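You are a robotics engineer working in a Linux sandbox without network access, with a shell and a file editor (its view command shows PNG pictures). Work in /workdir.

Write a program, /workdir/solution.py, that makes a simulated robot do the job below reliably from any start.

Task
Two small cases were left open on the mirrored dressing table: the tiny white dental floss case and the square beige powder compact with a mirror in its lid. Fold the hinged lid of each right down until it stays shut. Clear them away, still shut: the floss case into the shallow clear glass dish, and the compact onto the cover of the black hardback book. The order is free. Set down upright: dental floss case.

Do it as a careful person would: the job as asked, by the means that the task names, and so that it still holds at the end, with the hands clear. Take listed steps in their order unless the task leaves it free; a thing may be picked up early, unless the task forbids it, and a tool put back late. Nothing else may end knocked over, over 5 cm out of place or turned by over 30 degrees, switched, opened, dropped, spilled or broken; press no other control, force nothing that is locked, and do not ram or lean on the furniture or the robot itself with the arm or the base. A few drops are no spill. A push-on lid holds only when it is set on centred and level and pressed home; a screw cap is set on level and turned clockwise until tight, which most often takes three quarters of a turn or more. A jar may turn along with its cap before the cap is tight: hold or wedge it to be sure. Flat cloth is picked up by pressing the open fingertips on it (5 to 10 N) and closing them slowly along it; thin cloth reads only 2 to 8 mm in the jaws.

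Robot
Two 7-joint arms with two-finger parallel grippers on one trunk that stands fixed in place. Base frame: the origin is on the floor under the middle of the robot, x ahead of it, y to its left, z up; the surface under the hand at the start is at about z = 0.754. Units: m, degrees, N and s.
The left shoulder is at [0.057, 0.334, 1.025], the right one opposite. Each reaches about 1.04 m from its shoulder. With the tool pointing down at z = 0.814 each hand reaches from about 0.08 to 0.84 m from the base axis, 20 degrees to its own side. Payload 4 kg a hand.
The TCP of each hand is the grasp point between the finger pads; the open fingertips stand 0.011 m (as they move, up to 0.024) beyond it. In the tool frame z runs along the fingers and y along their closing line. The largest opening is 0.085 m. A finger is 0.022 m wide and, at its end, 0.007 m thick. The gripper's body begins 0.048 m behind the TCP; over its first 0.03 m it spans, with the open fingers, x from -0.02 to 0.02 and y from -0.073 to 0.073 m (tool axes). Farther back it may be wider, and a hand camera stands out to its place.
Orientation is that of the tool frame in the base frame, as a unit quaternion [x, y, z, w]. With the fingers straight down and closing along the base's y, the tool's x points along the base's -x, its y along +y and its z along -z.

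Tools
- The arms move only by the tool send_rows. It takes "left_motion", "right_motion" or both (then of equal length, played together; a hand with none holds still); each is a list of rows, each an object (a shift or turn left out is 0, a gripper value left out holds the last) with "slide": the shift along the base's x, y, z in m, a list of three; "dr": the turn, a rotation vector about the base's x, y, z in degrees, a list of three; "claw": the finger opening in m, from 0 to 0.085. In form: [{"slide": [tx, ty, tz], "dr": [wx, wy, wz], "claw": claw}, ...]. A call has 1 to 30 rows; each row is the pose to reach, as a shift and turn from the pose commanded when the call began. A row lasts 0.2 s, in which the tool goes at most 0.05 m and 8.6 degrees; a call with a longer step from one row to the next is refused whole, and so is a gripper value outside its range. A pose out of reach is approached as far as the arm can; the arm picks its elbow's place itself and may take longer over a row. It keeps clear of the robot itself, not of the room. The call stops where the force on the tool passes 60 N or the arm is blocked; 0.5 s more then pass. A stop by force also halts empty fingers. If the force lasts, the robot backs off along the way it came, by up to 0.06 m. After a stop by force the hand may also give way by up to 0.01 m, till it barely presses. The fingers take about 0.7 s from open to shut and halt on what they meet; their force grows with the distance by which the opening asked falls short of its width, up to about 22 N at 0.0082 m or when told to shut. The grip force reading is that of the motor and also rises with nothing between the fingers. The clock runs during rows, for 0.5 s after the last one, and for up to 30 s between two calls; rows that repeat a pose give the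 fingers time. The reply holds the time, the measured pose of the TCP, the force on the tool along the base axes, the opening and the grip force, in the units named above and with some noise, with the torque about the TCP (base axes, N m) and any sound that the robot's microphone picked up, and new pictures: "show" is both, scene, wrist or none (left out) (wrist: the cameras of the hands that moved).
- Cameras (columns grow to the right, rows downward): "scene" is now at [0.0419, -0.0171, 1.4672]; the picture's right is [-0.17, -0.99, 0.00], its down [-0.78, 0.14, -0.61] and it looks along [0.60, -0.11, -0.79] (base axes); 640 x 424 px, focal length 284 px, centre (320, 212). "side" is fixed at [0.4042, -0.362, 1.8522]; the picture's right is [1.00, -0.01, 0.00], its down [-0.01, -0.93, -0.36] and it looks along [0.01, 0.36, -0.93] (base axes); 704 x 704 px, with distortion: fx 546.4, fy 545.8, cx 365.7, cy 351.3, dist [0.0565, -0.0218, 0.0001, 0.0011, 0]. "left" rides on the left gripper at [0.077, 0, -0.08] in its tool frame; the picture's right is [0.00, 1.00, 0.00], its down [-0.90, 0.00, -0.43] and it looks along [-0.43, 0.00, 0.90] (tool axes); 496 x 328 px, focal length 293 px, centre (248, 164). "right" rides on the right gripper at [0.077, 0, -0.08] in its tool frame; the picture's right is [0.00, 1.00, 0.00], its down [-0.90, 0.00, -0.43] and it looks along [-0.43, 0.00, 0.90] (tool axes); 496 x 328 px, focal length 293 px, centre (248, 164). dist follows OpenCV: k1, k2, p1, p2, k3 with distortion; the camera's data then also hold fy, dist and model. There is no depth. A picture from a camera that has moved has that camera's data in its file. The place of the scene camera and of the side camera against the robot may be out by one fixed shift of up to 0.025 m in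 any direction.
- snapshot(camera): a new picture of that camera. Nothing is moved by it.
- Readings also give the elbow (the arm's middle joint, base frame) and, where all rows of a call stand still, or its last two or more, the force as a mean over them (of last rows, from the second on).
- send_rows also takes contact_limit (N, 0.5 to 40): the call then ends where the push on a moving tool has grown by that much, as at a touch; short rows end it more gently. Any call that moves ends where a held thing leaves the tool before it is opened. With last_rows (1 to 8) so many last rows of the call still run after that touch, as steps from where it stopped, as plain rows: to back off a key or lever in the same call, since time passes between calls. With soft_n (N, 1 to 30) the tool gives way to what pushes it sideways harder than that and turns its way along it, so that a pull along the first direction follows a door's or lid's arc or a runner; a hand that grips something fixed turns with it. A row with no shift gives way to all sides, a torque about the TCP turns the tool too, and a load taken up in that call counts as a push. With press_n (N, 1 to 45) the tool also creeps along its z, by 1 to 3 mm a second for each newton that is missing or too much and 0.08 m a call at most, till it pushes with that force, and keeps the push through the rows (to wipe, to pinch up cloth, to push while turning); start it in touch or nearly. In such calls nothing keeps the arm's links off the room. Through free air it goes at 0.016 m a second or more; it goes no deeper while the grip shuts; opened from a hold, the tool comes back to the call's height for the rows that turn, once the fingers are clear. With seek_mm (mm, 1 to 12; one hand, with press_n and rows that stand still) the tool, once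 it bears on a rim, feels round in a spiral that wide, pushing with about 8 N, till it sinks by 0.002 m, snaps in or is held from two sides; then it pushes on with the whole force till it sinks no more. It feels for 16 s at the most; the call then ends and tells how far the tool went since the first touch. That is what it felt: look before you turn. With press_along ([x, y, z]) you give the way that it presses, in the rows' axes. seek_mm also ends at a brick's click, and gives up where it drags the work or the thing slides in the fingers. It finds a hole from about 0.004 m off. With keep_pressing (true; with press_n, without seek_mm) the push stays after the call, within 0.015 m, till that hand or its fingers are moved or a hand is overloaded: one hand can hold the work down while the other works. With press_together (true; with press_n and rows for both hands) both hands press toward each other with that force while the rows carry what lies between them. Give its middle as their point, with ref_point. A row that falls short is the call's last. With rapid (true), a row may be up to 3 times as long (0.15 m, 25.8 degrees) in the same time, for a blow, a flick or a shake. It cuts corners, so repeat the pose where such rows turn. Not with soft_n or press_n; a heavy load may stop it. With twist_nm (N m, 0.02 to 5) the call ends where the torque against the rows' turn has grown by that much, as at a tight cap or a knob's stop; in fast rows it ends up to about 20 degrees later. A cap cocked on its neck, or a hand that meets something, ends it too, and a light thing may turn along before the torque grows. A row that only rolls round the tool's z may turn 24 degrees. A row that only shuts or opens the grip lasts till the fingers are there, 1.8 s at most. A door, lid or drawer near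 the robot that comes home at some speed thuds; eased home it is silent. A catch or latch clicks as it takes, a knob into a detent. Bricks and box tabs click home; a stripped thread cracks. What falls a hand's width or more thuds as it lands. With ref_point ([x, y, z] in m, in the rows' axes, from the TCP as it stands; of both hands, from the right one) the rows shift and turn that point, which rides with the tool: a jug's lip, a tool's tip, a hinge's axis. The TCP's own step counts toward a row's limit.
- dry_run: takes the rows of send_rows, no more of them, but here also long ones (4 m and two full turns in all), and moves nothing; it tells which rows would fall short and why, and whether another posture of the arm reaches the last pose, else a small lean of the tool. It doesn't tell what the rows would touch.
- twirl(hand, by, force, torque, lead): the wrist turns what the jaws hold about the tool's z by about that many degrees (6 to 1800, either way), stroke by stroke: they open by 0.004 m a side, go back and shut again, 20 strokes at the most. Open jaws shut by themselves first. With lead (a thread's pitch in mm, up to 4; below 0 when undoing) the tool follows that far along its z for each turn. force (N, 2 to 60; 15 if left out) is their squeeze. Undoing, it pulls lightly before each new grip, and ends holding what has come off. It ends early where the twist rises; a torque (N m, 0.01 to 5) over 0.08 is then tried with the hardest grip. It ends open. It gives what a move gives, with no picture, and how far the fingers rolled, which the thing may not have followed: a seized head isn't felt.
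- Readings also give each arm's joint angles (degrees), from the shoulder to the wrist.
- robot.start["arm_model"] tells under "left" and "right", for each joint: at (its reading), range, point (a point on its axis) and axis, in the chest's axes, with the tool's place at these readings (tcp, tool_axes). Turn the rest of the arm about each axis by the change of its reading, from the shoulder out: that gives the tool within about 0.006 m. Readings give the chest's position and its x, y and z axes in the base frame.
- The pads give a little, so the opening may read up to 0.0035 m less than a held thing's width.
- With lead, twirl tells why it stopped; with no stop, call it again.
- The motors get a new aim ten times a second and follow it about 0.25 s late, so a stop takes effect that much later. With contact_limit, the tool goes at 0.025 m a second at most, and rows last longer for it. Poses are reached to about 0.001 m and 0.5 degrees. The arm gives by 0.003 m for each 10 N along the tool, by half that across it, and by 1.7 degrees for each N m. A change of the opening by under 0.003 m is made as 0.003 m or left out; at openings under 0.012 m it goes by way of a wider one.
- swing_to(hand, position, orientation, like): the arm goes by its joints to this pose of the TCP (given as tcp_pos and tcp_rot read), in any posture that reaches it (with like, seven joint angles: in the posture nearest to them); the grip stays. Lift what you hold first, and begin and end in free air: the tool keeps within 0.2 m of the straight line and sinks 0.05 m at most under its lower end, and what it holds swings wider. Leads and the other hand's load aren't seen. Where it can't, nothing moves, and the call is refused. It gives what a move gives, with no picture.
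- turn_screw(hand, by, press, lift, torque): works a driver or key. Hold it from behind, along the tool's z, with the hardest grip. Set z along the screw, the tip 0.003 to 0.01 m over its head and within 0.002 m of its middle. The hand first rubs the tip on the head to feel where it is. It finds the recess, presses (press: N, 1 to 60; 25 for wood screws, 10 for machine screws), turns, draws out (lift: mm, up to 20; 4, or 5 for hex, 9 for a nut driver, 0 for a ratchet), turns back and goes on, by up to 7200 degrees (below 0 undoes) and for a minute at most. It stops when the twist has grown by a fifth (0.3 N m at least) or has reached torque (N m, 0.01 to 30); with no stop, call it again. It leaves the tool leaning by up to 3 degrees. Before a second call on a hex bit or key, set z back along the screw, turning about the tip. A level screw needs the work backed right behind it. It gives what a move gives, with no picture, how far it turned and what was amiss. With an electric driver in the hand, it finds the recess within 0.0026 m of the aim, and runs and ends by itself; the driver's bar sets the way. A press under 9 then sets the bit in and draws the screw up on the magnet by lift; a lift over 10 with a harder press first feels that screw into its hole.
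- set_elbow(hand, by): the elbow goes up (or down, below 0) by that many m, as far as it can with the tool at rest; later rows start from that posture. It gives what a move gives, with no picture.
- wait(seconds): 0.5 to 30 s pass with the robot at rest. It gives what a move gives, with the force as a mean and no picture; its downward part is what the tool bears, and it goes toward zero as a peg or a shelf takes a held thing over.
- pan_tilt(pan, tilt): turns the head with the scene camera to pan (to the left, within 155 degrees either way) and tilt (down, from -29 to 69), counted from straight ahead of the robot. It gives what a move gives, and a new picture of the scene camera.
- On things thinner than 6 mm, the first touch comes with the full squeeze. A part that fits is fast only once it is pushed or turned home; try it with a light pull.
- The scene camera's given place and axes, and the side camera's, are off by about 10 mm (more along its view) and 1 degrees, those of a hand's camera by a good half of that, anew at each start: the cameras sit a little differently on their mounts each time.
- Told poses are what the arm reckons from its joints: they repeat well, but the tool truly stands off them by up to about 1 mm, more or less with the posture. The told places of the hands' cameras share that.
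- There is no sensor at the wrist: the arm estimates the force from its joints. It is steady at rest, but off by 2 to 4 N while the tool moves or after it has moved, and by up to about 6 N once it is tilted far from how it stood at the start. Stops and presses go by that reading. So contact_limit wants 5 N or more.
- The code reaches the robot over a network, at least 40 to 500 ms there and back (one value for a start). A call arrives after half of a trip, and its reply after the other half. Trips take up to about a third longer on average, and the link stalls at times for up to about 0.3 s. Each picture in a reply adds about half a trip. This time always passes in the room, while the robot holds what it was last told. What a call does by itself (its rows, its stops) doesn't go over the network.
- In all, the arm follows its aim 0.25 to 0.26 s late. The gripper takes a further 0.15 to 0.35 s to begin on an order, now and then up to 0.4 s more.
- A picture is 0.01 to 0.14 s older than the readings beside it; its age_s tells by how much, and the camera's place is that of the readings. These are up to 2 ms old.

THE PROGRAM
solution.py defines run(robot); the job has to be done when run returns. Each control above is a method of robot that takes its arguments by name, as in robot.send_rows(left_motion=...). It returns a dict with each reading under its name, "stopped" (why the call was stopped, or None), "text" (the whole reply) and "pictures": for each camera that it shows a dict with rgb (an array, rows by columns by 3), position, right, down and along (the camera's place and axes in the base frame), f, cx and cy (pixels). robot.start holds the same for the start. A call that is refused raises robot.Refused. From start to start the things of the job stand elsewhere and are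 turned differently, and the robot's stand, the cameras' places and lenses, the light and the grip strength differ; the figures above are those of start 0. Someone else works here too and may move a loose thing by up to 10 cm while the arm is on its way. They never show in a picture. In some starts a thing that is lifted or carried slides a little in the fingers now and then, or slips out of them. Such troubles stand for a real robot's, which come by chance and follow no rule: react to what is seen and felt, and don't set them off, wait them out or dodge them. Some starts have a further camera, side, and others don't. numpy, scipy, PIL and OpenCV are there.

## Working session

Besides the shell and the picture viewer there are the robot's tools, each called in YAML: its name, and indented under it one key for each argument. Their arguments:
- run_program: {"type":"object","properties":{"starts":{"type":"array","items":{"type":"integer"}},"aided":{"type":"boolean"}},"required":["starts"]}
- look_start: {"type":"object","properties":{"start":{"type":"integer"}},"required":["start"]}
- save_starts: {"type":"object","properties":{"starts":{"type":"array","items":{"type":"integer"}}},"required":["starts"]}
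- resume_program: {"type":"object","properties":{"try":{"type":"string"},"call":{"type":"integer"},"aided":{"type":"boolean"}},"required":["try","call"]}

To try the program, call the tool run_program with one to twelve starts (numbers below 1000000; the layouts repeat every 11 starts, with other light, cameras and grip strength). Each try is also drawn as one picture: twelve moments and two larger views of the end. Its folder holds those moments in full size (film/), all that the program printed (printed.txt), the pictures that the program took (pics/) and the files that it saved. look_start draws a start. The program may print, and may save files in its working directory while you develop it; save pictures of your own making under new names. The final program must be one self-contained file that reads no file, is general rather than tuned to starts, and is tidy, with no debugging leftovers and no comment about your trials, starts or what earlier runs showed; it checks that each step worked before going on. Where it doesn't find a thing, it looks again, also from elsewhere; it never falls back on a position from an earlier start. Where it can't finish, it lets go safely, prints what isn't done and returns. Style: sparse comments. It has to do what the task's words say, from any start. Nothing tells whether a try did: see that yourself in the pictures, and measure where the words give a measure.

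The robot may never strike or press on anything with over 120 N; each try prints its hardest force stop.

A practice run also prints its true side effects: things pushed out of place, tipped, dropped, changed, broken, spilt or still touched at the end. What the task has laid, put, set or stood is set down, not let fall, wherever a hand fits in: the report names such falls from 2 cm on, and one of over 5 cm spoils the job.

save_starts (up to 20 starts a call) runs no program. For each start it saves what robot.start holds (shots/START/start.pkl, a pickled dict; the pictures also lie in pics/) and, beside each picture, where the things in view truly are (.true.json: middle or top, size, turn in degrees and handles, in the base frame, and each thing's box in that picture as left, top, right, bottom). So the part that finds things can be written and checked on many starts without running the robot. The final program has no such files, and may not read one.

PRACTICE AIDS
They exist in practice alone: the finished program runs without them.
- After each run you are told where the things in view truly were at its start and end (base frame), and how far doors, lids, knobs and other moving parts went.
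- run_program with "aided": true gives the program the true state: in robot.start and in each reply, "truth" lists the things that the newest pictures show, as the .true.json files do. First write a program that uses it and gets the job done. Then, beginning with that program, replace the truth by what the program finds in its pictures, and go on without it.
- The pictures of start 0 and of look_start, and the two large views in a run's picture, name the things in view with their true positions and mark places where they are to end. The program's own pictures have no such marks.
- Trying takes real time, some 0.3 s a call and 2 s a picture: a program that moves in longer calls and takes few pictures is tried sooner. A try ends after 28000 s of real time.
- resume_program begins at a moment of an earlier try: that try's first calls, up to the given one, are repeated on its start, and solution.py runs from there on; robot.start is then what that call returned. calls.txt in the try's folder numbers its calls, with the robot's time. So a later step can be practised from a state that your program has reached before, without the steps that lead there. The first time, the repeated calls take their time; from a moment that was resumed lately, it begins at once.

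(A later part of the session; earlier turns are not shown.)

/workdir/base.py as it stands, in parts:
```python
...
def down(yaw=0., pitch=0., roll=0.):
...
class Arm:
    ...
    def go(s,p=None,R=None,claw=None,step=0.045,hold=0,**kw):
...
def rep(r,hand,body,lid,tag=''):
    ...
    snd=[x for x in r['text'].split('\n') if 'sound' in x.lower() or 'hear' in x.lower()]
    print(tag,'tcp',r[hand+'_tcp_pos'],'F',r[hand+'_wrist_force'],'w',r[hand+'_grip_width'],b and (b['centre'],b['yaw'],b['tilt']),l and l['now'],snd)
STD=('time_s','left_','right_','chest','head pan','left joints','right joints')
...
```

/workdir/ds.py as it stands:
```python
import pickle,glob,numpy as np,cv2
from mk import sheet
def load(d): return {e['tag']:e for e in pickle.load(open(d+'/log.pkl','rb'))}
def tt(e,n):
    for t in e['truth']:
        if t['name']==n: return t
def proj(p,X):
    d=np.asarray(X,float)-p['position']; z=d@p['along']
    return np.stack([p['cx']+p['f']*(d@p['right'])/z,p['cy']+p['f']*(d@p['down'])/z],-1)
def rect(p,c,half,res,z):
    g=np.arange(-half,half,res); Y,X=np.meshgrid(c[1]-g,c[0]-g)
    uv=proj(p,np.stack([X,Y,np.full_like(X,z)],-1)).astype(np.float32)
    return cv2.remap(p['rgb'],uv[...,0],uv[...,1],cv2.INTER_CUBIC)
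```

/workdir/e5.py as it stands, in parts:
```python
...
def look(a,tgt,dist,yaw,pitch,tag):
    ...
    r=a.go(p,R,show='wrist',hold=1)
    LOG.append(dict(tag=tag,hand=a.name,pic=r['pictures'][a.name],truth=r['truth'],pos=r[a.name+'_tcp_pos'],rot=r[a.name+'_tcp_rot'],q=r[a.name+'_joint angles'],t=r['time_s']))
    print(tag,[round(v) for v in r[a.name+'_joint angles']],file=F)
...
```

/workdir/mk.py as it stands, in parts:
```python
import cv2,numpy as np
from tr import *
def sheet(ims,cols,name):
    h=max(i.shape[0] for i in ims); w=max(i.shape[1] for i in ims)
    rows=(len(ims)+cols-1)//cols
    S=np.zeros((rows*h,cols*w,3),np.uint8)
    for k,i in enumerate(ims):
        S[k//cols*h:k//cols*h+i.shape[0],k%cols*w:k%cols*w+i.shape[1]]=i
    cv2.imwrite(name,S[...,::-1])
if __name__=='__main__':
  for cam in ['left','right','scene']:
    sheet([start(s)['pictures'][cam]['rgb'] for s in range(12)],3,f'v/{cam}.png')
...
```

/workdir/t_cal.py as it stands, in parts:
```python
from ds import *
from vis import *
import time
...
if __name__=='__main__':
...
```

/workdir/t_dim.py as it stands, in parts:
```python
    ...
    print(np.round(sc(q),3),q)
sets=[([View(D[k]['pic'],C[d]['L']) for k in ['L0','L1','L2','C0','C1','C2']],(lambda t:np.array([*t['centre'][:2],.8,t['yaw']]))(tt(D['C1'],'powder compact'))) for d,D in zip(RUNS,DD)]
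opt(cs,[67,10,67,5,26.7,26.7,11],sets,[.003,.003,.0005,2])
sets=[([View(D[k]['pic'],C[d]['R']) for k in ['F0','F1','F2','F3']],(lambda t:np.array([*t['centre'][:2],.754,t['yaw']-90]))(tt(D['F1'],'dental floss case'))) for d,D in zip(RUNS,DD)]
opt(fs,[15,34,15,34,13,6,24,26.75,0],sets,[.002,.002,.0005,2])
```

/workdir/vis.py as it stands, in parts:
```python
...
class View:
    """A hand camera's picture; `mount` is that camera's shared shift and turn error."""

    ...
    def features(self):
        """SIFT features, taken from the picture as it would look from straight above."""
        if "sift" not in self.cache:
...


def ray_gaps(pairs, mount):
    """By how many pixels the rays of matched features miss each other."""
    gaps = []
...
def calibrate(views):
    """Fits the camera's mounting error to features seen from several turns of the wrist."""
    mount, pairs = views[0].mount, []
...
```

View /workdir/v/a.png

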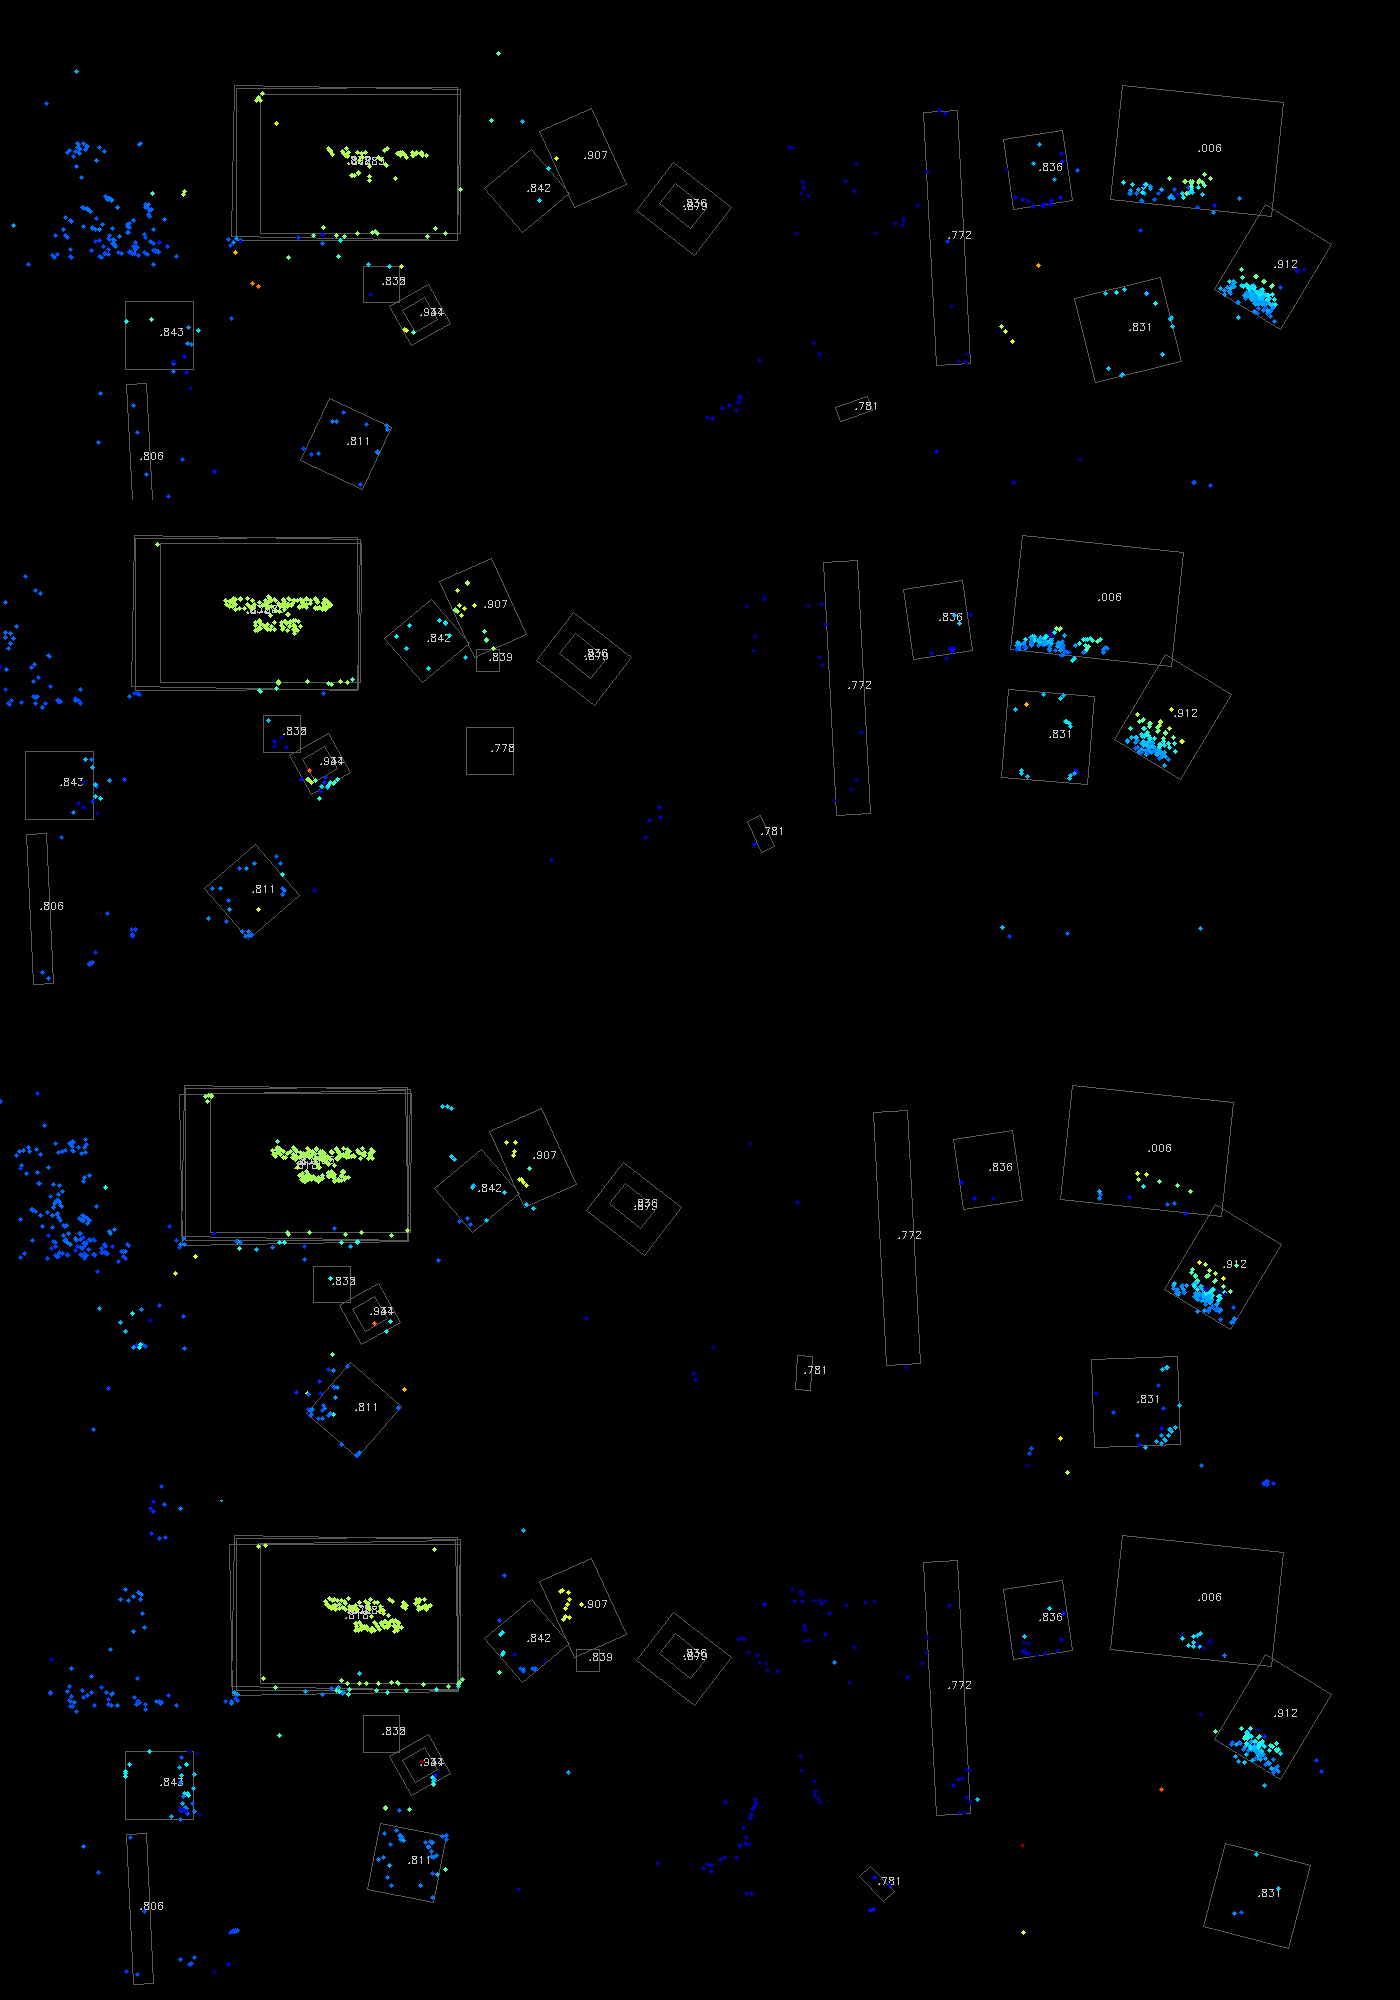

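```bash
cd /workdir && cat > main.py <<'E'
"""Shuts the floss case and the powder compact, and clears them into the dish and onto the book."""
from collections import namedtuple
from functools import lru_cache
from itertools import product

import cv2
import numpy as np
from scipy.optimize import least_squares
from scipy.spatial.transform import Rotation as Rot

UP = np.array([0.0, 0.0, 1.0])
LEVEL = Rot.identity()
DOWN = Rot.from_quat([0, 1, 0, 0])
CAMERA_AT, CAMERA_WAY = np.array([0.077, 0, -0.08]), np.array([-0.43, 0, 0.9])
WIDE = 0.085


class Setback(Exception):
    """A step did not turn out as planned."""


def spin(heading):
    return Rot.from_euler("z", heading, degrees=True)


def tilt(angle):
    return Rot.from_euler("y", angle, degrees=True)


def aim(yaw, pitch=0.0):
    return spin(yaw) * tilt(pitch) * DOWN


def wrap(angle, period=360):
    return (angle + period / 2) % period - period / 2


def tip_length(opening):
    return np.interp(opening, [0, 0.015, 0.034, 0.05, 0.068, WIDE], [0.0237, 0.024, 0.0229, 0.0207, 0.0166, 0.0107])


def hand_boxes(opening):
    """Boxes (two corners, tool frame) round the hand; the first four are the fingers."""
    gap, knuckle = opening / 2, 0.064 + 0.11 * opening
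    finger = [((-0.011, gap, -0.015), (0.011, gap + 0.009, tip_length(opening))), ((-0.016, gap, -0.04), (0.016, gap + 0.028, -0.012))]
    body = [((-0.02, -knuckle, -0.09), (0.02, knuckle, -0.04)), ((-0.04, -0.04, -0.25), (0.04, 0.04, -0.078)),
            ((0.04, -0.02, -0.14), (0.097, 0.02, -0.06))]
    return np.sort(np.vstack([finger, np.array(finger) * [1, -1, 1], body]), axis=1)


# Pictures

class View:
    """A hand camera's picture; `mount` is that camera's shared shift and turn error."""

    def __init__(self, pic, mount, screens=()):
        self.rgb = np.ascontiguousarray(pic["rgb"])
        self.told_at = np.array(pic["position"], float)
        self.told_axes = np.array([pic["right"], pic["down"], pic["along"]], float).T
        self.f = np.array([pic["f"], pic.get("fy", pic["f"])], float)
        self.c = np.array([pic["cx"], pic["cy"]], float) - 0.5
        if "dist" in pic:
            k = np.array([[self.f[0], 0, self.c[0]], [0, self.f[1], self.c[1]], [0, 0, 1]])
            self.rgb = cv2.undistort(self.rgb, k, np.array(pic["dist"], float))
        self.mount, self.screens, self.cache = mount, screens, {}

    def pose(self, mount=None):
        m = self.mount if mount is None else mount
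        return self.told_at + self.told_axes @ m[:3], self.told_axes @ cv2.Rodrigues(m[3:])[0]

    def project(self, points):
        at, axes = self.pose()
        q = (points - at) @ axes
        return q[..., :2] / np.maximum(q[..., 2:], 1e-3) * self.f + self.c

    def rays(self, pixels, mount):
        d = np.column_stack([(pixels - self.c) / self.f, np.ones(len(pixels))])
        return d / np.linalg.norm(d, axis=1, keepdims=True) @ self.pose(mount)[1].T

    def clear(self):
        """1 where neither the fingers nor what they hold is in the way."""
        mask = np.ones(self.rgb.shape[:2], np.float32)
        for corners in self.screens:
            cv2.fillConvexPoly(mask, cv2.convexHull(np.clip(self.project(corners), -5000, 5000).astype(np.int32)), 0)
        return cv2.erode(mask, np.ones((7, 7), np.uint8))

    def edges(self, blur):
        """Edge direction as a doubled angle, of length 1 on any clear edge, and the clear mask."""
        if "edges" not in self.cache:
            img = cv2.GaussianBlur(self.rgb.astype(np.float32), (0, 0), 0.7)
            gx, gy = cv2.Scharr(img, -1, 1, 0) / 32, cv2.Scharr(img, -1, 0, 1) / 32
            xx, yy, xy = (gx * gx).sum(2), (gy * gy).sum(2), (gx * gy).sum(2)
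            peak = cv2.dilate(xx + yy, np.ones((3, 3), np.uint8)) + np.median(xx + yy) + 10
            self.cache["edges"] = np.dstack([(yy - xx) / peak, -2 * xy / peak, np.ones_like(xx)]) * self.clear()[..., None]
        if blur not in self.cache:
            self.cache[blur] = cv2.GaussianBlur(self.cache["edges"], (0, 0), blur) if blur else self.cache["edges"]
        return self.cache[blur]

    def features(self):
        """SIFT features, taken from the picture as it would look from straight above."""
        if "sift" not in self.cache:
            middle = self.told_at + self.told_axes[:, 2] * 0.3 / -self.told_axes[2, 2]
            steps = np.arange(-0.33, 0.33, 0.001)
            plane = middle + np.stack([*np.meshgrid(steps, steps), np.zeros((len(steps),) * 2)], -1)
            uv = self.project(plane).astype(np.float32)
            grey = cv2.createCLAHE(2.0, (4, 4)).apply(cv2.cvtColor(self.rgb, cv2.COLOR_RGB2GRAY))
            flat = cv2.remap(grey, uv[..., 0], uv[..., 1], cv2.INTER_CUBIC, borderMode=cv2.BORDER_REPLICATE)
            inside = ((uv > 5) & (uv < np.array(grey.shape[::-1]) - 6)).all(-1).astype(np.uint8)
            sift = cv2.SIFT_create(contrastThreshold=0.025, enable_precise_upscale=True)
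            found = sorted({(k.pt, k.size, k.octave) for k in sift.detect(flat, inside)})
            keys, looks = sift.compute(flat, [cv2.KeyPoint(*pt, size, 0, 0, octave) for pt, size, octave in found])
            offsets = np.array([(*k.pt, 0) for k in keys]).reshape(-1, 3) * 0.001 + [steps[0], steps[0], 0]
            self.cache["sift"] = self.project(middle + offsets), looks
        return self.cache["sift"]


def ray_gaps(pairs, mount):
    """By how many pixels the rays of matched features miss each other."""
    gaps = []
    for a, b, pa, pb in pairs:
        ra, rb = a.rays(pa, mount), b.rays(pb, mount)
        base = b.pose(mount)[0] - a.pose(mount)[0]
        na, nb = np.cross(base, ra), np.cross(base, rb)
        gaps.append(a.f[0] * (na * rb).sum(1) / np.sqrt((na ** 2 + nb ** 2).sum(1)))
    return np.concatenate(gaps)


def calibrate(views):
    """Fits the camera's mounting error to features seen from several turns of the wrist."""
    mount, pairs = views[0].mount, []
    for i, a in enumerate(views):
        for b in views[:i]:
            (ka, da), (kb, db) = a.features(), b.features()
            if min(len(ka), len(kb)) < 10 or np.linalg.norm(a.told_at - b.told_at) < 0.03:
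                continue
            good = [m for m, n in cv2.BFMatcher().knnMatch(da, db, k=2) if m.distance < 0.75 * n.distance]
            if not good:
                continue
            pa, pb = ka[[m.queryIdx for m in good]], kb[[m.trainIdx for m in good]]
            keep = (np.abs(ray_gaps([(a, b, pa, pb)], mount)) < 20) & (np.linalg.norm(pa - pb, axis=1) > 3)
            if keep.sum() >= 5:
                pairs.append((a, b, pa[keep], pb[keep]))
    if not pairs:
        return
    spread = np.array([0.005] * 3 + [0.01] * 3)

    def residuals(x, scale):
        gaps = ray_gaps(pairs, x * spread) / scale
        return np.concatenate([np.sign(gaps) * np.sqrt(np.log1p(gaps ** 2)), x])

    x = mount / spread
    for scale in (4.0, 1.5, 0.7):
        x = least_squares(residuals, x, max_nfev=15, args=(scale,)).x
    if (np.abs(ray_gaps(pairs, x * spread)) < 1).sum() >= 40:
        mount[:] = x * spread


# Finding things

class Shape:
    """The edges of boxes (turn, middle, size) and circles (turn, middle, radius), as short strokes."""

    def __init__(self, step, boxes=(), circles=()):
        self.step = step
        self.boxes = [(turn.as_matrix(), np.array(middle), np.array(size) / 2) for turn, middle, size in boxes]
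        points, ways = [], []
        for (turn, middle, half), axis, signs in product(self.boxes, range(3), product((1.0, -1.0), repeat=2)):
            for t in np.linspace(-1, 1, int(2 * half[axis] / step) + 2)[1:-1]:
                points.append(middle + turn @ (np.insert(signs, axis, t) * half))
                ways.append(turn[:, axis])
        for turn, middle, radius in circles:
            for a in np.linspace(0, 2 * np.pi, int(2 * np.pi * radius / step), endpoint=False):
                points.append(middle + turn.apply([radius * np.cos(a), radius * np.sin(a), 0]))
                ways.append(turn.apply([-np.sin(a), np.cos(a), 0]))
        self.points, self.ways = np.array(points, np.float32), np.array(ways, np.float32)

    def seen_from(self, eye):
        seen = np.ones(len(self.points), bool)
        for turn, middle, half in self.boxes:
            start, way = (self.points - middle) @ turn, (eye - self.points) @ turn + 1e-9
            a, b = (-half + 1e-4 - start) / way, (half - 1e-4 - start) / way
            seen &= np.maximum(np.minimum(a, b).max(1), 0) > np.maximum(a, b).min(1)
        return seen


def match(views, shape, poses, blur=0):
    """For poses (x, y, z, heading): the share of the shape's edges that the views show, and their length."""
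    turns, hits, clear, whole = spin(poses[:, 3]).as_matrix(), 0, 0, 0
    for view in views:
        at, axes = view.pose()
        seen = shape.seen_from((at - poses[0, :3]) @ turns[0])
        if not seen.any():
            continue
        to_camera = (turns.transpose(0, 2, 1) @ axes).astype(np.float32)
        q = shape.points[seen] @ to_camera + ((poses[:, None, :3] - at) @ axes).astype(np.float32)
        way, depth = shape.ways[seen] @ to_camera, np.maximum(q[..., 2], 0.01)
        x, y = q[..., 0] / depth, q[..., 1] / depth
        du, dv = way[..., 0] - x * way[..., 2], way[..., 1] - y * way[..., 2]
        (fx, fy), (cx, cy) = view.f.tolist(), view.c.tolist()
        edge = cv2.remap(view.edges(blur), x * fx + cx, y * fy + cy, cv2.INTER_LINEAR)
        length = np.sqrt(du * du + dv * dv + 1e-9)
        hits = hits + ((edge[..., 0] * (du * du - dv * dv) + edge[..., 1] * 2 * du * dv) / length).sum(1)
        clear, whole = clear + (edge[..., 2] * length).sum(1), whole + length.sum(1)
    counted = np.maximum(clear, 0.5 * whole)
    return hits / counted, counted * shape.step / len(views)


class Thing(namedtuple("Thing", "kind state pose score length")):
    """A fitted thing; `state` is a case's lid angle, and its pose's heading points from hinge to clasp."""

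    @property
    def at(self):
        return self.pose[:3]

    @property
    def evidence(self):
        return (self.score - 0.15) * self.length

    def point(self, local):
        return self.at + spin(self.pose[3]).apply(local)


def fit(views, kind, state, pose, spread, effort=1.0):
    """Moves the shape within the spread until its edges lie on those of the pictures."""
    rng, best, shape = np.random.default_rng(0), np.array([pose], float), kind.shape(state)
    for blur, share, count in ((2.0, 1, 700), (2.0, 0.45, 300), (1.0, 0.25, 240), (0, 0.12, 160), (0, 0.06, 80), (0, 0.03, 80)):
        steps = rng.uniform(-1, 1, (len(best), int(count * effort / len(best)), 4)) * spread * share
        poses = np.vstack([best, (best[:, None] + steps).reshape(-1, 4)])
        scores, lengths = match(views, shape, poses, blur)
        order = np.argsort(-scores)[:4]
        best = poses[order]
    return Thing(kind, state, best[0], scores[order[0]], lengths[order[0]])


def patches(views, tint, size, area, levels, count):
    """Where a level rectangle of this tint stands out in all views, as (x, y, z, heading)."""
    cell = min(size) / 6
    xs, ys = np.arange(*area[0], cell), np.arange(*area[1], cell)
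    reach = int(np.hypot(*size) / 2 / cell) + 4
    grid = np.mgrid[-reach:reach + 1, -reach:reach + 1].transpose(1, 2, 0) * cell
    tints = [np.where(view.clear() > 0, tint(*cv2.split(view.rgb.astype(np.float32))), np.nan) for view in views]
    trials, maps = [], []
    for z in levels:
        plane = np.stack([*np.meshgrid(xs, ys, indexing="ij"), np.full((len(xs), len(ys)), z)], -1)
        layers = [cv2.remap(img, view.project(plane).astype(np.float32), None, cv2.INTER_LINEAR, borderValue=np.nan)
                  for view, img in zip(views, tints)]
        covered = np.isfinite(layers).sum(0) >= min(2, len(views))
        if not covered.any():
            continue
        common = np.fmin.reduce(layers)
        common = np.nan_to_num(common, nan=np.nanmedian(common))
        for heading in range(0, 90 if size[0] == size[1] else 180, 15):
            local = grid @ spin(heading).as_matrix()[:2, :2]
            out = (np.abs(local) - np.array(size) / 2) / cell
            band = (out.max(-1) > 0.3) & (out.max(-1) < 2.5)
            parts = [out.max(-1) < 0] + [band & (out.argmax(-1) == k) & (local[..., k] * s > 0) for k in (0, 1) for s in (1, -1)]
            inside, *around = [cv2.filter2D(common, -1, part / part.sum()) for part in parts]
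            maps.append(np.where(covered, inside - (np.mean(around, 0) + np.max(around, 0)) / 2, 0))
            trials.append((z, heading))
    found = []
    if maps:
        best, which = np.max(maps, 0), np.argmax(maps, 0)
        floor = 0.4 * best.max()
        while len(found) < count and best.max() > max(floor, 5):
            i, j = np.unravel_index(best.argmax(), best.shape)
            found.append(np.array([xs[i], ys[j], *trials[which[i, j]]]))
            best[max(i - 5, 0):i + 6, max(j - 5, 0):j + 6] = 0
    return found


def lid_frame(hinge, angle):
    return lambda offset, size: (tilt(-angle), hinge + tilt(-angle).apply(offset), size)


class Floss:
    name, least, distance = "floss case", 0.27, 0.24
    hinge, height = np.array([-0.0075, 0, 0.0213]), 0.0344
    spread = np.array([0.005, 0.005, 0.008, 12])
    states = range(0, 121, 10)

    @staticmethod
    @lru_cache(None)
    def shape(angle):
        if angle == 0:
            return Shape(0.002, [(LEVEL, [0, 0, 0.0172], [0.0155, 0.0338, 0.0344])])
        return Shape(0.002, [(LEVEL, [0, 0, 0.01065], [0.0155, 0.0335, 0.0213]), (LEVEL, [0, 0, 0.0247], [0.007, 0.0235, 0.0055]),
                             lid_frame(Floss.hinge, angle)([0.0075, 0, 0.0065], [0.0155, 0.034, 0.013])])

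    @staticmethod
    def guesses(views, area):
        def white(r, g, b):
            return np.clip(3 * b - 2 * g, 60, 255)

        for x, y, z, heading in patches(views, white, (0.014, 0.034), area, np.arange(0.775, 0.855, 0.014), 4):
            yield 0, [x, y, z - Floss.height, heading]
            for (angle, ahead), way in product(((100, 0.0167), (50, 0.007)), (heading, heading + 180)):
                yield angle, [*([x, y, z] + spin(way).apply([ahead, 0, -Floss.height])), way]


class Compact:
    name, least, distance = "powder compact", 0.27, 0.29
    hinge, height = np.array([-0.034, 0, 0.011]), 0.0166
    spread = np.array([0.01, 0.01, 0.01, 14])
    states = range(0, 121, 10)

    @staticmethod
    @lru_cache(None)
    def shape(angle):
        if angle == 0:
            return Shape(0.004, [(LEVEL, [0, 0, 0.0083], [0.0675, 0.0675, 0.014])])
        lid = lid_frame(Compact.hinge, angle)
        return Shape(0.004, [(LEVEL, [0, 0, 0.0055], [0.0675, 0.0675, 0.008]), lid([0.034, 0, 0.0028], [0.0675, 0.0675, 0.0038])],
                     [(LEVEL, [0, 0, 0.0115], 0.0267), lid([0.034, 0, 0], 0.0277)])

    @staticmethod
    def guesses(views, area):
        def beige(r, g, b):
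            return np.clip(4 * r - 2 * g - b, 60, 400)

        for x, y, z, heading in patches(views, beige, (0.066, 0.066), area, np.arange(0.77, 0.91, 0.012), 2):
            yield 0, [x, y, z - Compact.height, heading]
            for angle, way in product((100, 50), range(0, 360, 90)):
                yield angle, [x, y, z - Compact.hinge[2], heading + way]


class Dish:
    name, least, distance = "glass dish", 0.12, 0.26
    spread = np.array([0.005, 0.005, 0.012, 0])
    states = ()

    @staticmethod
    @lru_cache(None)
    def shape(_):
        return Shape(0.005, circles=[(LEVEL, [0, 0, 0.001], 0.024), (LEVEL, [0, 0, -0.001], 0.028), (LEVEL, [0, 0, 0.03], 0.044)])

    @staticmethod
    def guesses(views, area):
        places = np.array(list(product(np.arange(*area[0], 0.003), np.arange(*area[1], 0.003), (0.76, 0.78, 0.8, 0.82), (0,))))
        scores = np.concatenate([match(views, Dish.shape(0), part, 1.5)[0] for part in np.array_split(places, len(places) // 4000 + 1)])
        for _ in range(5):
            best = places[scores.argmax()]
            scores[np.linalg.norm(places[:, :2] - best[:2], axis=1) < 0.012] = -1
            yield 0, best


class Book:
    name, least, distance = "black book", 0.25, 0.31
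    size = (0.139, 0.2)
    spread = np.array([0.02, 0.02, 0.02, 10])
    states = ()

    @staticmethod
    @lru_cache(None)
    def shape(_):
        return Shape(0.006, [(LEVEL, [0, 0, 0], [*Book.size, 0.001])])

    @staticmethod
    def guesses(views, area):
        def black(r, g, b):
            return np.clip(r + b - 3 * g, -100, 0)

        for pose, z in product(patches(views, black, Book.size, area, (0.87,), 1), (0.85, 0.87, 0.89)):
            yield 0, [*pose[:2], z, pose[3]]


class BottleCap:
    name, least = "bottle", 0.25
    spread = np.array([0.005, 0.005, 0.012, 0])
    states = ()

    @staticmethod
    @lru_cache(None)
    def shape(_):
        return Shape(0.002, circles=[(LEVEL, [0, 0, 0], 0.0122)])

    @staticmethod
    def guesses(views, area):
        for pose in patches(views, lambda r, g, b: b - r, (0.022, 0.022), area, np.arange(0.92, 0.98, 0.012), 3):
            yield 0, pose


def find(views, kind, area, last=None):
    """The best fit of this kind of thing in the area, or None."""
    guesses = list(kind.guesses(views, area))
    if last:
        guesses += [(state, last.pose) for state in (kind.states[::5] or [0])]
    fits = [fit(views, kind, state, pose, kind.spread, 0.6) for state, pose in guesses]
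    if not fits:
        return None
    best = max(fits, key=lambda thing: thing.evidence)
    fits = [fit(views, kind, state, best.pose, kind.spread / 2, 0.6) for state in (kind.states or [0])]
    best = max(fits, key=lambda thing: thing.evidence)
    best = fit(views, kind, best.state, best.pose, kind.spread / 3)
    return best if best.score >= kind.least else None


def bulk(thing):
    """Points on the outside of something that the hand has to keep off."""
    if thing.kind is Book:
        steps = np.linspace(-0.55, 0.55, 15)
        return thing.point([(a * Book.size[0], b * Book.size[1], z) for a, b, z in product(steps, steps, (0, -0.03, -0.06))])
    rings = [(0.044, 0.031)] if thing.kind is Dish else [(0.013 if z > -0.025 else 0.023, z) for z in np.arange(0, -0.15, -0.008)]
    return np.vstack([thing.point(spin(np.arange(0, 360, 15)).apply([radius, 0, z])) for radius, z in rings])


# The arm

class Hand:
    def __init__(self, robot, side, home, posture, yaws, surveys, area):
        self.robot, self.side, self.home, self.posture = robot, side, home, posture
        self.yaws, self.surveys, self.area = yaws, surveys, area
        self.mount, self.views, self.around, self.load = np.zeros(6), [], {}, None
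        self.note(robot.start, True)

    def note(self, reply, adopt):
        self.reply, self.opening = reply, reply[self.side + "_grip_width"]
        self.true_at, self.true_turn = np.array(reply[self.side + "_tcp_pos"]), Rot.from_quat(reply[self.side + "_tcp_rot"])
        if adopt:
            self.at, self.turn = self.true_at, self.true_turn

    def play(self, poses, claw=None, **options):
        """Runs through the poses; tells whether the last one was reached."""
        for first in range(0, len(poses), 30):
            rows = [{"slide": (at - self.at).tolist(), "dr": (turn * self.turn.inv()).as_rotvec(degrees=True).tolist(),
                     **({} if claw is None else {"claw": claw})} for at, turn in poses[first:first + 30]]
            reply = self.robot.send_rows(**{self.side + "_motion": rows}, **options)
            self.at, self.turn = poses[first:first + 30][-1]
            self.note(reply, False)
            astray = np.linalg.norm(self.at - self.true_at) > 0.006 or (self.turn * self.true_turn.inv()).magnitude() > np.radians(2.5)
            if reply["stopped"] or astray:
                self.note(reply, True)
            if self.load is not None and self.opening < self.load[1, 1] - self.load[0, 1] - 0.008:
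                self.load = None
                raise Setback("it slipped out of the fingers")
            if reply["stopped"] or astray:
                return False
        return True

    def line(self, start, goal, step=0.04):
        """Poses between two poses, turning the way that the wrist can go."""
        middle = aim(np.mean(self.yaws))
        a, b = ((turn * middle.inv()).as_rotvec(degrees=True) for turn in (start[1], goal[1]))
        count = int(max(1, np.ceil(np.linalg.norm(goal[0] - start[0]) / step), np.ceil(np.linalg.norm(b - a) / 8)))
        return [(start[0] + (goal[0] - start[0]) * t, Rot.from_rotvec(a + (b - a) * t, degrees=True) * middle)
                for t in np.linspace(0, 1, count + 1)[1:]]

    def move(self, *goals, step=0.04, rest=0, **options):
        poses = [(self.at, self.turn)]
        for goal in goals:
            poses += self.line(poses[-1], goal, step)
        return self.play(poses[1:] + poses[-1:] * rest, **options)

    def must_move(self, *goals, **options):
        if not self.move(*goals, **options):
            raise Setback("the arm did not get there")

    def travel(self, at, turn, height, **options):
        """Goes up to at least that height, across and down again."""
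        height = max(height, min(at[2], self.at[2]))
        start, end = (np.array([*p[:2], max(p[2], height)]) for p in (self.at, at))
        goals = [(start, self.turn)] * bool(start[2] > self.at[2]) + [(end, turn)] + [(at, turn)] * bool(end[2] > at[2])
        self.must_move(*goals, **options)

    def feel(self, at, limit, step=0.003):
        """Goes towards the place until it touches something; tells whether it did."""
        for _ in range(3):
            before = self.true_at
            if self.move((at, self.turn), step=step, contact_limit=limit):
                return False
            if abs(self.reply[self.side + "_wrist_force"][2]) > limit / 2 or np.linalg.norm(self.true_at - before) < 0.002:
                break
        return True

    def set_claw(self, opening):
        self.play([(self.at, self.turn)] * 2, claw=opening)

    def view(self):
        """The picture of the last move if it took one, else a new one."""
        if self.side not in self.reply.get("pictures", {}):
            self.note(self.robot.snapshot(camera=self.side), False)
        boxes = list(hand_boxes(self.opening)[:4]) + ([] if self.load is None else [self.load])
        screens = [self.true_at + self.true_turn.apply(list(product(*box.T))) for box in boxes]
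        return View(self.reply["pictures"][self.side], self.mount, screens)

    def look(self, sights):
        """Pictures from sights (target, distance, yaw, pitch); the first dozen also calibrate the camera."""
        views = []
        for target, distance, yaw, pitch in sights:
            turn = aim(yaw, pitch)
            at = np.array(target) - turn.apply(CAMERA_WAY * distance + CAMERA_AT)
            at[2] = max(at[2], self.cruise())
            try:
                self.travel(at, turn, self.cruise(), rest=1, show="wrist", claw=WIDE if self.load is None else None)
            except Setback:
                if self.reply["stopped"]:
                    raise
            views.append(self.view())
        if len(self.views) < 9:
            self.views += views
            calibrate(self.views)
        return views

    def cruise(self):
        return self.home[2] - 0.15 + (0.065 if self.side == "left" else 0)

    def facing(self, heading, period):
        """The yaws within the wrist's range that line up with the heading."""
        return np.arange(self.yaws[0] + (heading - self.yaws[0]) % period, self.yaws[1], period)

    def clearance(self, poses, opening):
        points = np.vstack([[[0, 0, 0]]] + [bulk(thing) for thing in self.around.values()])
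        boxes = np.array(list(hand_boxes(opening)) + ([] if self.load is None else [self.load]))
        gaps = []
        for at, turn in poses:
            local = turn.inv().apply(points - at)[:, None]
            out = np.maximum(boxes[:, 0] - local, local - boxes[:, 1])
            gaps.append((np.linalg.norm(np.maximum(out, 0), axis=2) + np.minimum(out.max(2), 0)).min())
        return min(gaps)

    def choose(self, plans, opening):
        """Of plans (drawback, poses), the one that best keeps off the things around, also on the way down."""
        def merit(plan):
            drawback, poses = plan
            way_down = [(poses[0][0] + UP * rise, poses[0][1]) for rise in (0.03, 0.06, 0.09)]
            return min(self.clearance(poses + way_down, opening), 0.015) - drawback

        best = max(plans, key=merit)
        if merit(best) + best[0] < 0:
            raise Setback("there is no room for the hand")
        return best[1]

    def rise(self):
        """Lets go of nothing heavy: opens a little if it grips, and goes straight up."""
        self.move((np.array([*self.at[:2], max(self.at[2], self.cruise())]), self.turn))

    def go_home(self):
        self.move((np.array([*self.at[:2], max(self.at[2], self.home[2])]), self.turn))
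        self.move((np.array([min(self.at[0], 0.45), *self.at[1:]]), self.turn))
        turn = aim(np.sign(self.home[1]) * 30)
        try:
            self.note(self.robot.swing_to(hand=self.side, position=self.home, orientation=turn.as_quat().tolist(), like=self.posture), True)
        except self.robot.Refused:
            self.move((np.array(self.home), turn))


# The job

def close_look(hand, kind, at):
    side = np.sign(hand.home[1])
    angles = [(side * 5, -5), (side * 45, -10), (side * 80, 0)] if kind is Book else [(0, 6), (side * 45, 20), (side * 92, 6)]
    if (hand.turn * aim(*angles[0]).inv()).magnitude() > (hand.turn * aim(*angles[-1]).inv()).magnitude():
        angles.reverse()
    return hand.look([(at + UP * 0.02, kind.distance, yaw, pitch) for yaw, pitch in angles])


def near(at, reach):
    return [(at[0] - reach, at[0] + reach), (at[1] - reach, at[1] + reach)]


def locate(hand, kind, last):
    """Looks closely where the thing last was; if it is gone, searches the table from other places."""
    for shift in (None, (0, 0), (0.04, 0.08), (-0.04, -0.08)):
        if shift:
            views = hand.look([(np.add(target, [*shift, 0]), *rest) for target, *rest in hand.surveys])
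            last = find(views, kind, hand.area)
        for _ in range(2):
            if last:
                before, last = last, find(close_look(hand, kind, last.at), kind, near(last.at, 0.2 if kind is Book else 0.13), last)
                if last and np.linalg.norm(last.at - before.at) < 0.05:
                    return last
    return None


def still_there(hand, thing):
    now = fit([hand.view()], thing.kind, thing.state, thing.pose, thing.kind.spread * [1, 1, 0, 1])
    reach = thing.kind.spread
    return (now.score > 0.8 * thing.kind.least and np.linalg.norm(now.at - thing.at) < 0.7 * reach[0]
            and abs(now.pose[3] - thing.pose[3]) <= 0.6 * reach[3])


def come_down(hand, case, at, turn, opening, gap):
    """Brings the fingers down beside the case, and makes sure that it has not been moved meanwhile."""
    hand.travel(at + UP * gap, turn, hand.cruise(), claw=opening)
    if hand.feel(at, 7, step=0.005) and hand.true_at[2] > at[2] + 0.005:
        raise Setback("something is in the way")
    if not still_there(hand, case):
        raise Setback("it is no longer where it was")


def fold_floss(hand, case):
    """Holds the lid by its ends and swings it about the hinge, by up to half of the way."""
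    sweep = case.state + 6 if case.state < 65 else case.state / 2 + 2
    offset = np.array([-0.003 if case.state >= 65 else 0.003, 0, 0.008 + tip_length(0.034)])
    plans = []
    for yaw in hand.facing(case.pose[3], 180):
        poses = []
        for share in np.linspace(0, 1, int(sweep / 3) + 2):
            lean = tilt(sweep * (share - 0.5))
            at = case.point(Floss.hinge + lean.apply(offset) + [0.0015 * share, 0, -0.0005 * (share > 0)])
            poses.append((at, spin(case.pose[3]) * lean * aim(yaw - case.pose[3])))
        plans.append((abs(yaw + 60) * 1e-5, poses))
    poses = hand.choose(plans, 0.048)
    come_down(hand, case, *poses[0], 0.048, 0.025)
    hand.set_claw(0.0)
    gripped = abs(hand.opening - 0.034) < 0.004
    if gripped:
        hand.play(poses[1:])
    hand.set_claw(0.048)
    if not gripped:
        raise Setback("the lid was not gripped")


def fold_compact(hand, case):
    """Draws the shut fingertips from behind the lid along its arc, and eases it home."""
    plans = []
    for across, yaw in product((0, 0.014, -0.014, 0.027, -0.027), hand.facing(case.pose[3], 90)):
        half = 0.011 if abs(wrap(yaw - case.pose[3], 180)) < 45 else 0.0075
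        poses = [(case.point(Compact.hinge + tilt(-angle).apply([0.059, across, 0.008]) + [-half, 0, tip_length(0)]), aim(yaw))
                 for angle in np.arange(case.state + 6, 7, -4)]
        plans.append((abs(across) * 0.1 + abs(yaw - 30) * 2e-5, poses))
    poses = hand.choose(plans, 0)
    come_down(hand, case, *poses[0], 0.0, 0.025)
    if not hand.play(poses[1:]):
        raise Setback("the lid did not give way")
    hand.feel(np.array([*hand.at[:2], case.at[2] + Compact.height + tip_length(0) - 0.006]), 6, step=0.001)


Grip = namedtuple("Grip", "span opening headings lean tips size")
GRIPS = {Floss: Grip(0.015, 0.034, (90, 180), 0, 0.011, 0.034), Compact: Grip(0.068, WIDE, (0, 90), -15, 0.0055, 0.068)}


def holding(kind, at, yaw):
    """The tool's pose when it holds a case that stands at that place."""
    grip = GRIPS[kind]
    turn = aim(yaw, grip.lean)
    return at + UP * grip.tips - turn.apply([0, 0, tip_length(grip.span)]), turn


def press_shut(hand, case, yaw):
    """Presses the lid home with the shut fingertips; gives the case with its height as felt."""
    top = case.at + UP * (case.kind.height + tip_length(0))
    come_down(hand, case, top + UP * 0.012, aim(yaw), 0.0, 0.0)
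    touched = hand.feel(top - UP * 0.008, 10, step=0.002)
    error = hand.true_at[2] - top[2]
    hand.move((hand.at + UP * 0.025, hand.turn))
    if not touched or abs(error) > 0.005:
        raise Setback("the lid is not down")
    return case._replace(pose=case.pose + [0, 0, error, 0])


def pick_up(hand, case):
    grip = GRIPS[case.kind]
    plans = [(abs(abs(yaw) - 30) * 2e-5, [holding(case.kind, case.at, yaw)]) for yaw in hand.facing(case.pose[3] + grip.headings[0], grip.headings[1])]
    at, turn = hand.choose(plans, grip.opening)[0]
    way = turn.apply([-1, 0, 0])
    case = press_shut(hand, case, np.degrees(np.arctan2(way[1], way[0])))
    at, turn = holding(case.kind, case.at, np.degrees(np.arctan2(way[1], way[0])))
    hand.must_move((at + UP * (case.kind.height + 0.01), turn), claw=grip.opening, rest=3)
    come_down(hand, case, at, turn, grip.opening, case.kind.height + 0.01)
    hand.set_claw(0.0)
    if abs(hand.opening - grip.span) > 0.004:
        hand.set_claw(grip.opening)
        raise Setback("it was not gripped")
    corners = case.at + spin(np.degrees(np.arctan2(way[1], way[0]))).apply(
        list(product((-grip.size / 2, grip.size / 2), (-grip.span / 2, grip.span / 2), (0, case.kind.height))))
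    local = turn.inv().apply(corners - at)
    hand.load = np.array([local.min(0), local.max(0)])
    return at, turn


def carry(hand, at, turn):
    """Carries the load there, just high enough to pass the things around."""
    for height in np.arange(at[2], at[2] + 0.2, 0.01):
        start, end = (np.array([*p[:2], max(height, p[2])]) for p in (hand.at, at))
        if hand.clearance(hand.line((start, hand.turn), (end, turn), 0.01), hand.opening) > 0.02:
            break
    hand.travel(at, turn, height, step=0.025, rest=1)


def set_down(hand, kind, at):
    """Lowers the load till it stands, and only then lets go."""
    if not hand.feel(at - UP * 0.02, 6):
        raise Setback("nothing is under it")
    hand.load = None
    hand.set_claw(GRIPS[kind].opening)


def seat(goal):
    return goal.at + UP * 0.007 if goal.kind is Dish else goal.at - [0.008, 0, 0]


def has_arrived(case, goal):
    offset = spin(-goal.pose[3]).apply(case.at - goal.at)
    if goal.kind is Dish:
        return np.hypot(*offset[:2]) < 0.015 and abs(offset[2] - 0.007) < 0.012
    return (np.abs(offset[:2]) < np.array(Book.size) / 2 - 0.036).all() and abs(offset[2]) < 0.012


def deliver(hand, case, goal):
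    origin = pick_up(hand, case)
    try:
        for _ in range(3):
            at, turn = holding(case.kind, seat(goal), -40 if goal.kind is Dish else 10)
            carry(hand, at + UP * 0.05, turn)
            if still_there(hand, goal):
                return set_down(hand, case.kind, at)
            goal = locate(hand, goal.kind, goal)
            if not goal:
                break
            hand.around[goal.kind] = goal
        raise Setback("its place was not found again")
    except Setback:
        if hand.load is not None:
            carry(hand, origin[0] + UP * 0.03, origin[1])
            set_down(hand, case.kind, origin[0])
        raise


def clear_away(hand, kind, goal_kind, fold, others):
    """Looks, takes the next step and looks again, till the case stands shut in its place. Tells what is amiss."""
    views = hand.look(hand.surveys)
    case, goal = find(views, kind, hand.area), find(views, goal_kind, hand.area)
    hand.around = {other: thing for other in others if (thing := find(views, other, hand.area))}
    goal = locate(hand, goal_kind, goal)
    if goal:
        hand.around[goal_kind] = goal
    trouble = "it was not shut and put in its place"
    for _ in range(12):
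        try:
            case = locate(hand, kind, case)
            if not case:
                return "it was not found"
            if case.state > 10:
                fold(hand, case)
                continue
            if goal_kind not in hand.around:
                return f"the {goal_kind.name} was not found"
            if has_arrived(case, hand.around[goal_kind]) and case.state == 0:
                return None
            deliver(hand, case, hand.around[goal_kind])
            case = case._replace(pose=np.array([*seat(hand.around[goal_kind]), 0]))
        except Setback as setback:
            trouble = str(setback)
            hand.rise()
    return trouble


def run(robot):
    right = Hand(robot, "right", [0.42, -0.22, 1.08], [-25, 20, -62, 88, 17, 85, 112], (-190, 30),
                 [([0.54, -0.10, 0.77], 0.36, 0, 0), ([0.54, -0.20, 0.77], 0.36, -40, 12), ([0.54, -0.18, 0.77], 0.36, -95, 0),
                  ([0.55, -0.44, 0.81], 0.34, -90, 0), ([0.55, -0.44, 0.81], 0.34, -45, 12), ([0.55, -0.44, 0.81], 0.34, 0, 6)],
                 [(0.38, 0.8), (-0.68, 0.2)])
    left = Hand(robot, "left", [0.42, 0.32, 1.08], [-30, 18, -50, 88, 15, 83, 130], (-8, 190),
                [([0.54, 0.35, 0.81], 0.36, 0, 0), ([0.58, 0.35, 0.81], 0.36, 45, 10), ([0.56, 0.35, 0.81], 0.36, 95, 0),
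                 ([0.74, 0.38, 0.88], 0.33, 50, -10), ([0.74, 0.38, 0.88], 0.33, 10, -10)],
                [(0.36, 0.95), (0.05, 0.7)])
    for hand in (left, right):
        hand.go_home()
    for hand, kind, goal_kind, fold, others in ((right, Floss, Dish, fold_floss, ()), (left, Compact, Book, fold_compact, (BottleCap,))):
        try:
            trouble = clear_away(hand, kind, goal_kind, fold, others)
        except (Setback, robot.Refused) as error:
            trouble = str(error)
        print(f"Not done with the {kind.name}: {trouble}." if trouble else f"The {kind.name} is shut and in its place.")
        hand.go_home()
E
cat > t_find.py <<'E'
from ds import *
import main as M, time
from main import *
from t_cal import RUNS
np.set_printoptions(precision=2,suppress=True,linewidth=220)
C=pickle.load(open('cal.pkl','rb'))
def mkv(e,m,w=.085,load=None):
    R=Rot.from_quat(e['rot']); 
    return View(e['pic'],m,[np.array(e['pos'])+R.apply(list(product(*b.T))) for b in hand_boxes(w)[:4]])
def er(th,t,z,off=0,sym=360):
    if not th: return None
    p=th.pose; return f"{th.state} {th.score:.2f} {np.round([*(1000*(p[:2]-t['centre'][:2])),1000*(p[2]-z),wrap(p[3]-t['yaw']-off,sym)],1)}"
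if __name__=='__main__':
  for d in RUNS:
    D=load(d); print(d); t0=time.time()
    m=np.zeros(6); V=[mkv(D[k],m) for k in ['S0','S1','S2','D0','D1','D2']]; calibrate(V); A=[(0.38, 0.8), (-0.68, 0.2)]
    f=find(V,Floss,A); t1=time.time(); di=find(V,Dish,A); t2=time.time()
    print('  floss',er(f,tt(D['F0'],'dental floss case'),.754,-90),'dish',er(di,tt(D['D4'],'crystal dish'),.8,0,1e-3),round(t1-t0,1),round(t2-t1,1))
    m=np.zeros(6); V=[mkv(D[k],m) for k in ['L0','L1','L2','B0','B1']]; calibrate(V); A=[(0.36, 0.95), (0.05, 0.7)]; t1=time.time()
    print('  comp',er(find(V,Compact,A),tt(D['C1'],'powder compact'),.8),'book',er(find(V,Book,A),tt(D['B1'],'black hardback book'),.885,0,180),'cap',er(find(V,BottleCap,A),tt(D['L1'],'bottle cap'),.947,0,1e-3),round(time.time()-t1,1))
E
python3 t_find.py
```

```text
runs/008_start0
  floss 100 0.42 [-0.3 -0.8 -3.8  0. ] dish 0 0.25 [-0.4 -0.1 -3.5  0. ] 3.9 3.6
  comp 100 0.53 [ 0.3  0.1 -1.4  0.9] book 0 0.33 [-4.5 -1.4 -5.4  0.6] cap 0 0.57 [ 1.2  0.4 -0.8 -0. ] 1.6
runs/008_start1
  floss 100 0.42 [ 0.2 -0.4 -1.  -1.2] dish 0 0.24 [-0.4  0.  -1.4 -0. ] 4.4 4.0
  comp 100 0.61 [-0.3 -0.8  0.5  0.1] book 0 0.43 [-2.2 -2.2 -6.7 -0.1] cap 0 0.54 [-0.4 -0.2 -0.4 -0. ] 1.7
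runs/008_start2
  floss 100 0.41 [ 0.  -1.   0.6  0.4] dish 0 0.33 [-0.  -0.9 -0.1  0. ] 3.9 3.7
  comp 100 0.60 [-0.5  0.2  0.3 -0.1] book 0 0.47 [-2.5 -1.4 -6.9 -0.2] cap 0 0.57 [-1.   0.5  0.2 -0. ] 1.6
runs/008_start3
  floss 100 0.37 [-0.  -0.8  0.9  0.8] dish 0 0.18 [ 0.7 -0.1 -0.2 -0. ] 4.2 3.9
  comp 100 0.51 [ 0.2 -1.6 -3.5 -0.3] book 0 0.48 [-3.6 -4.   2.5 -0.5] cap 0 0.59 [ 0.1 -1.5 -3.1 -0. ] 1.6
runs/009_start15
  floss 100 0.44 [ 2.2 -1.3 -2.3  1.3] dish 0 0.25 [ 1.2 -1.9 -2.4  0. ] 3.9 3.9
  comp 100 0.58 [ 0.1 -1.1 -1.3 -0.1] book 0 0.45 [-1.4 -1.5 -9.  -0.2] cap 0 0.30 [ -3.7  -6.1 -27.6  -0. ] 1.6
runs/009_start16
  floss 100 0.50 [-0.2 -0.8  1.7 -0.2] dish 0 0.23 [-0.1 -0.4  0.1  0. ] 4.1 4.4
  comp 100 0.43 [ 3.8 -1.7  3.4 -1.2] book 0 0.46 [-1.4 -4.4 -5.5 -0. ] cap 0 0.42 [ 1.8 -2.2  4.5 -0. ] 1.6
runs/009_start17
  floss 100 0.35 [ 0.1 -0.5 -3.9 -1.1] dish 0 0.36 [-1. -1. -3. -0.] 3.7 4.2
  comp 100 0.57 [-0.  -0.2 -2.7  1.6] book 0 0.45 [-2.3 -0.4 -9.6 -0.1] cap 0 0.27 [ -5.5  -5.5 -27.6  -0. ] 2.0
runs/009_start18
  floss 100 0.46 [ 1.  -0.6  1.  -0.4] dish 0 0.24 [-1.1 -3.   0.6  0. ] 4.7 4.4
  comp 100 0.58 [-0.2 -1.6  0.3  0.2] book 0 0.44 [-0.6 -3.6 -7.6 -0.3] cap 0 0.55 [ 0.  -1.4  0.7 -0. ] 1.5
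runs/009_start19
  floss 100 0.46 [ 0.6 -0.3  0.3  1.1] dish 0 0.22 [-0.5 -0.5  0.4  0. ] 4.1 3.6
  comp 100 0.49 [-0.7 -0.9 -4.1  1.3] book 0 0.45 [ -1.   -0.2 -13.3  -0.2] cap 0 0.53 [-0.7 -0.3 -2.6 -0. ] 1.4
runs/009_start21
  floss 100 0.40 [ 0.2  0.5 -0.8 -0.3] dish 0 0.23 [-0.3  0.8  0.3 -0. ] 4.0 3.4
  comp 100 0.55 [ 1.5 -0.7  2.4  1.4] book 0 0.43 [ 1.  -3.5 -8.5 -0.5] cap 0 0.58 [ 1.5 -0.3  1.6 -0. ] 1.3
runs/009_start23
  floss 100 0.43 [ 1.   0.1  2.6 -0.7] dish 0 0.27 [ 0.5 -0.1  2.6 -0. ] 3.9 3.7
  comp 100 0.61 [ 0.6 -1.2  1.6  0.1] book 0 0.50 [ -2.4  -0.9 -11.9   0.1] cap 0 0.55 [ 0.5 -0.8  0.9 -0. ] 1.5
runs/009_start9
  floss 100 0.48 [-1.1 -1.  -0.5 -0.1] dish 0 0.31 [-1.8  0.   1.7 -0. ] 3.5 4.0
  comp 100 0.48 [-0.6 -0.5 -0.6 -0.4] book 0 0.44 [-0.2 -1.7 -9.9 -0.2] cap 0 0.56 [ 0.5 -0.1 -0.8 -0. ] 1.4
```

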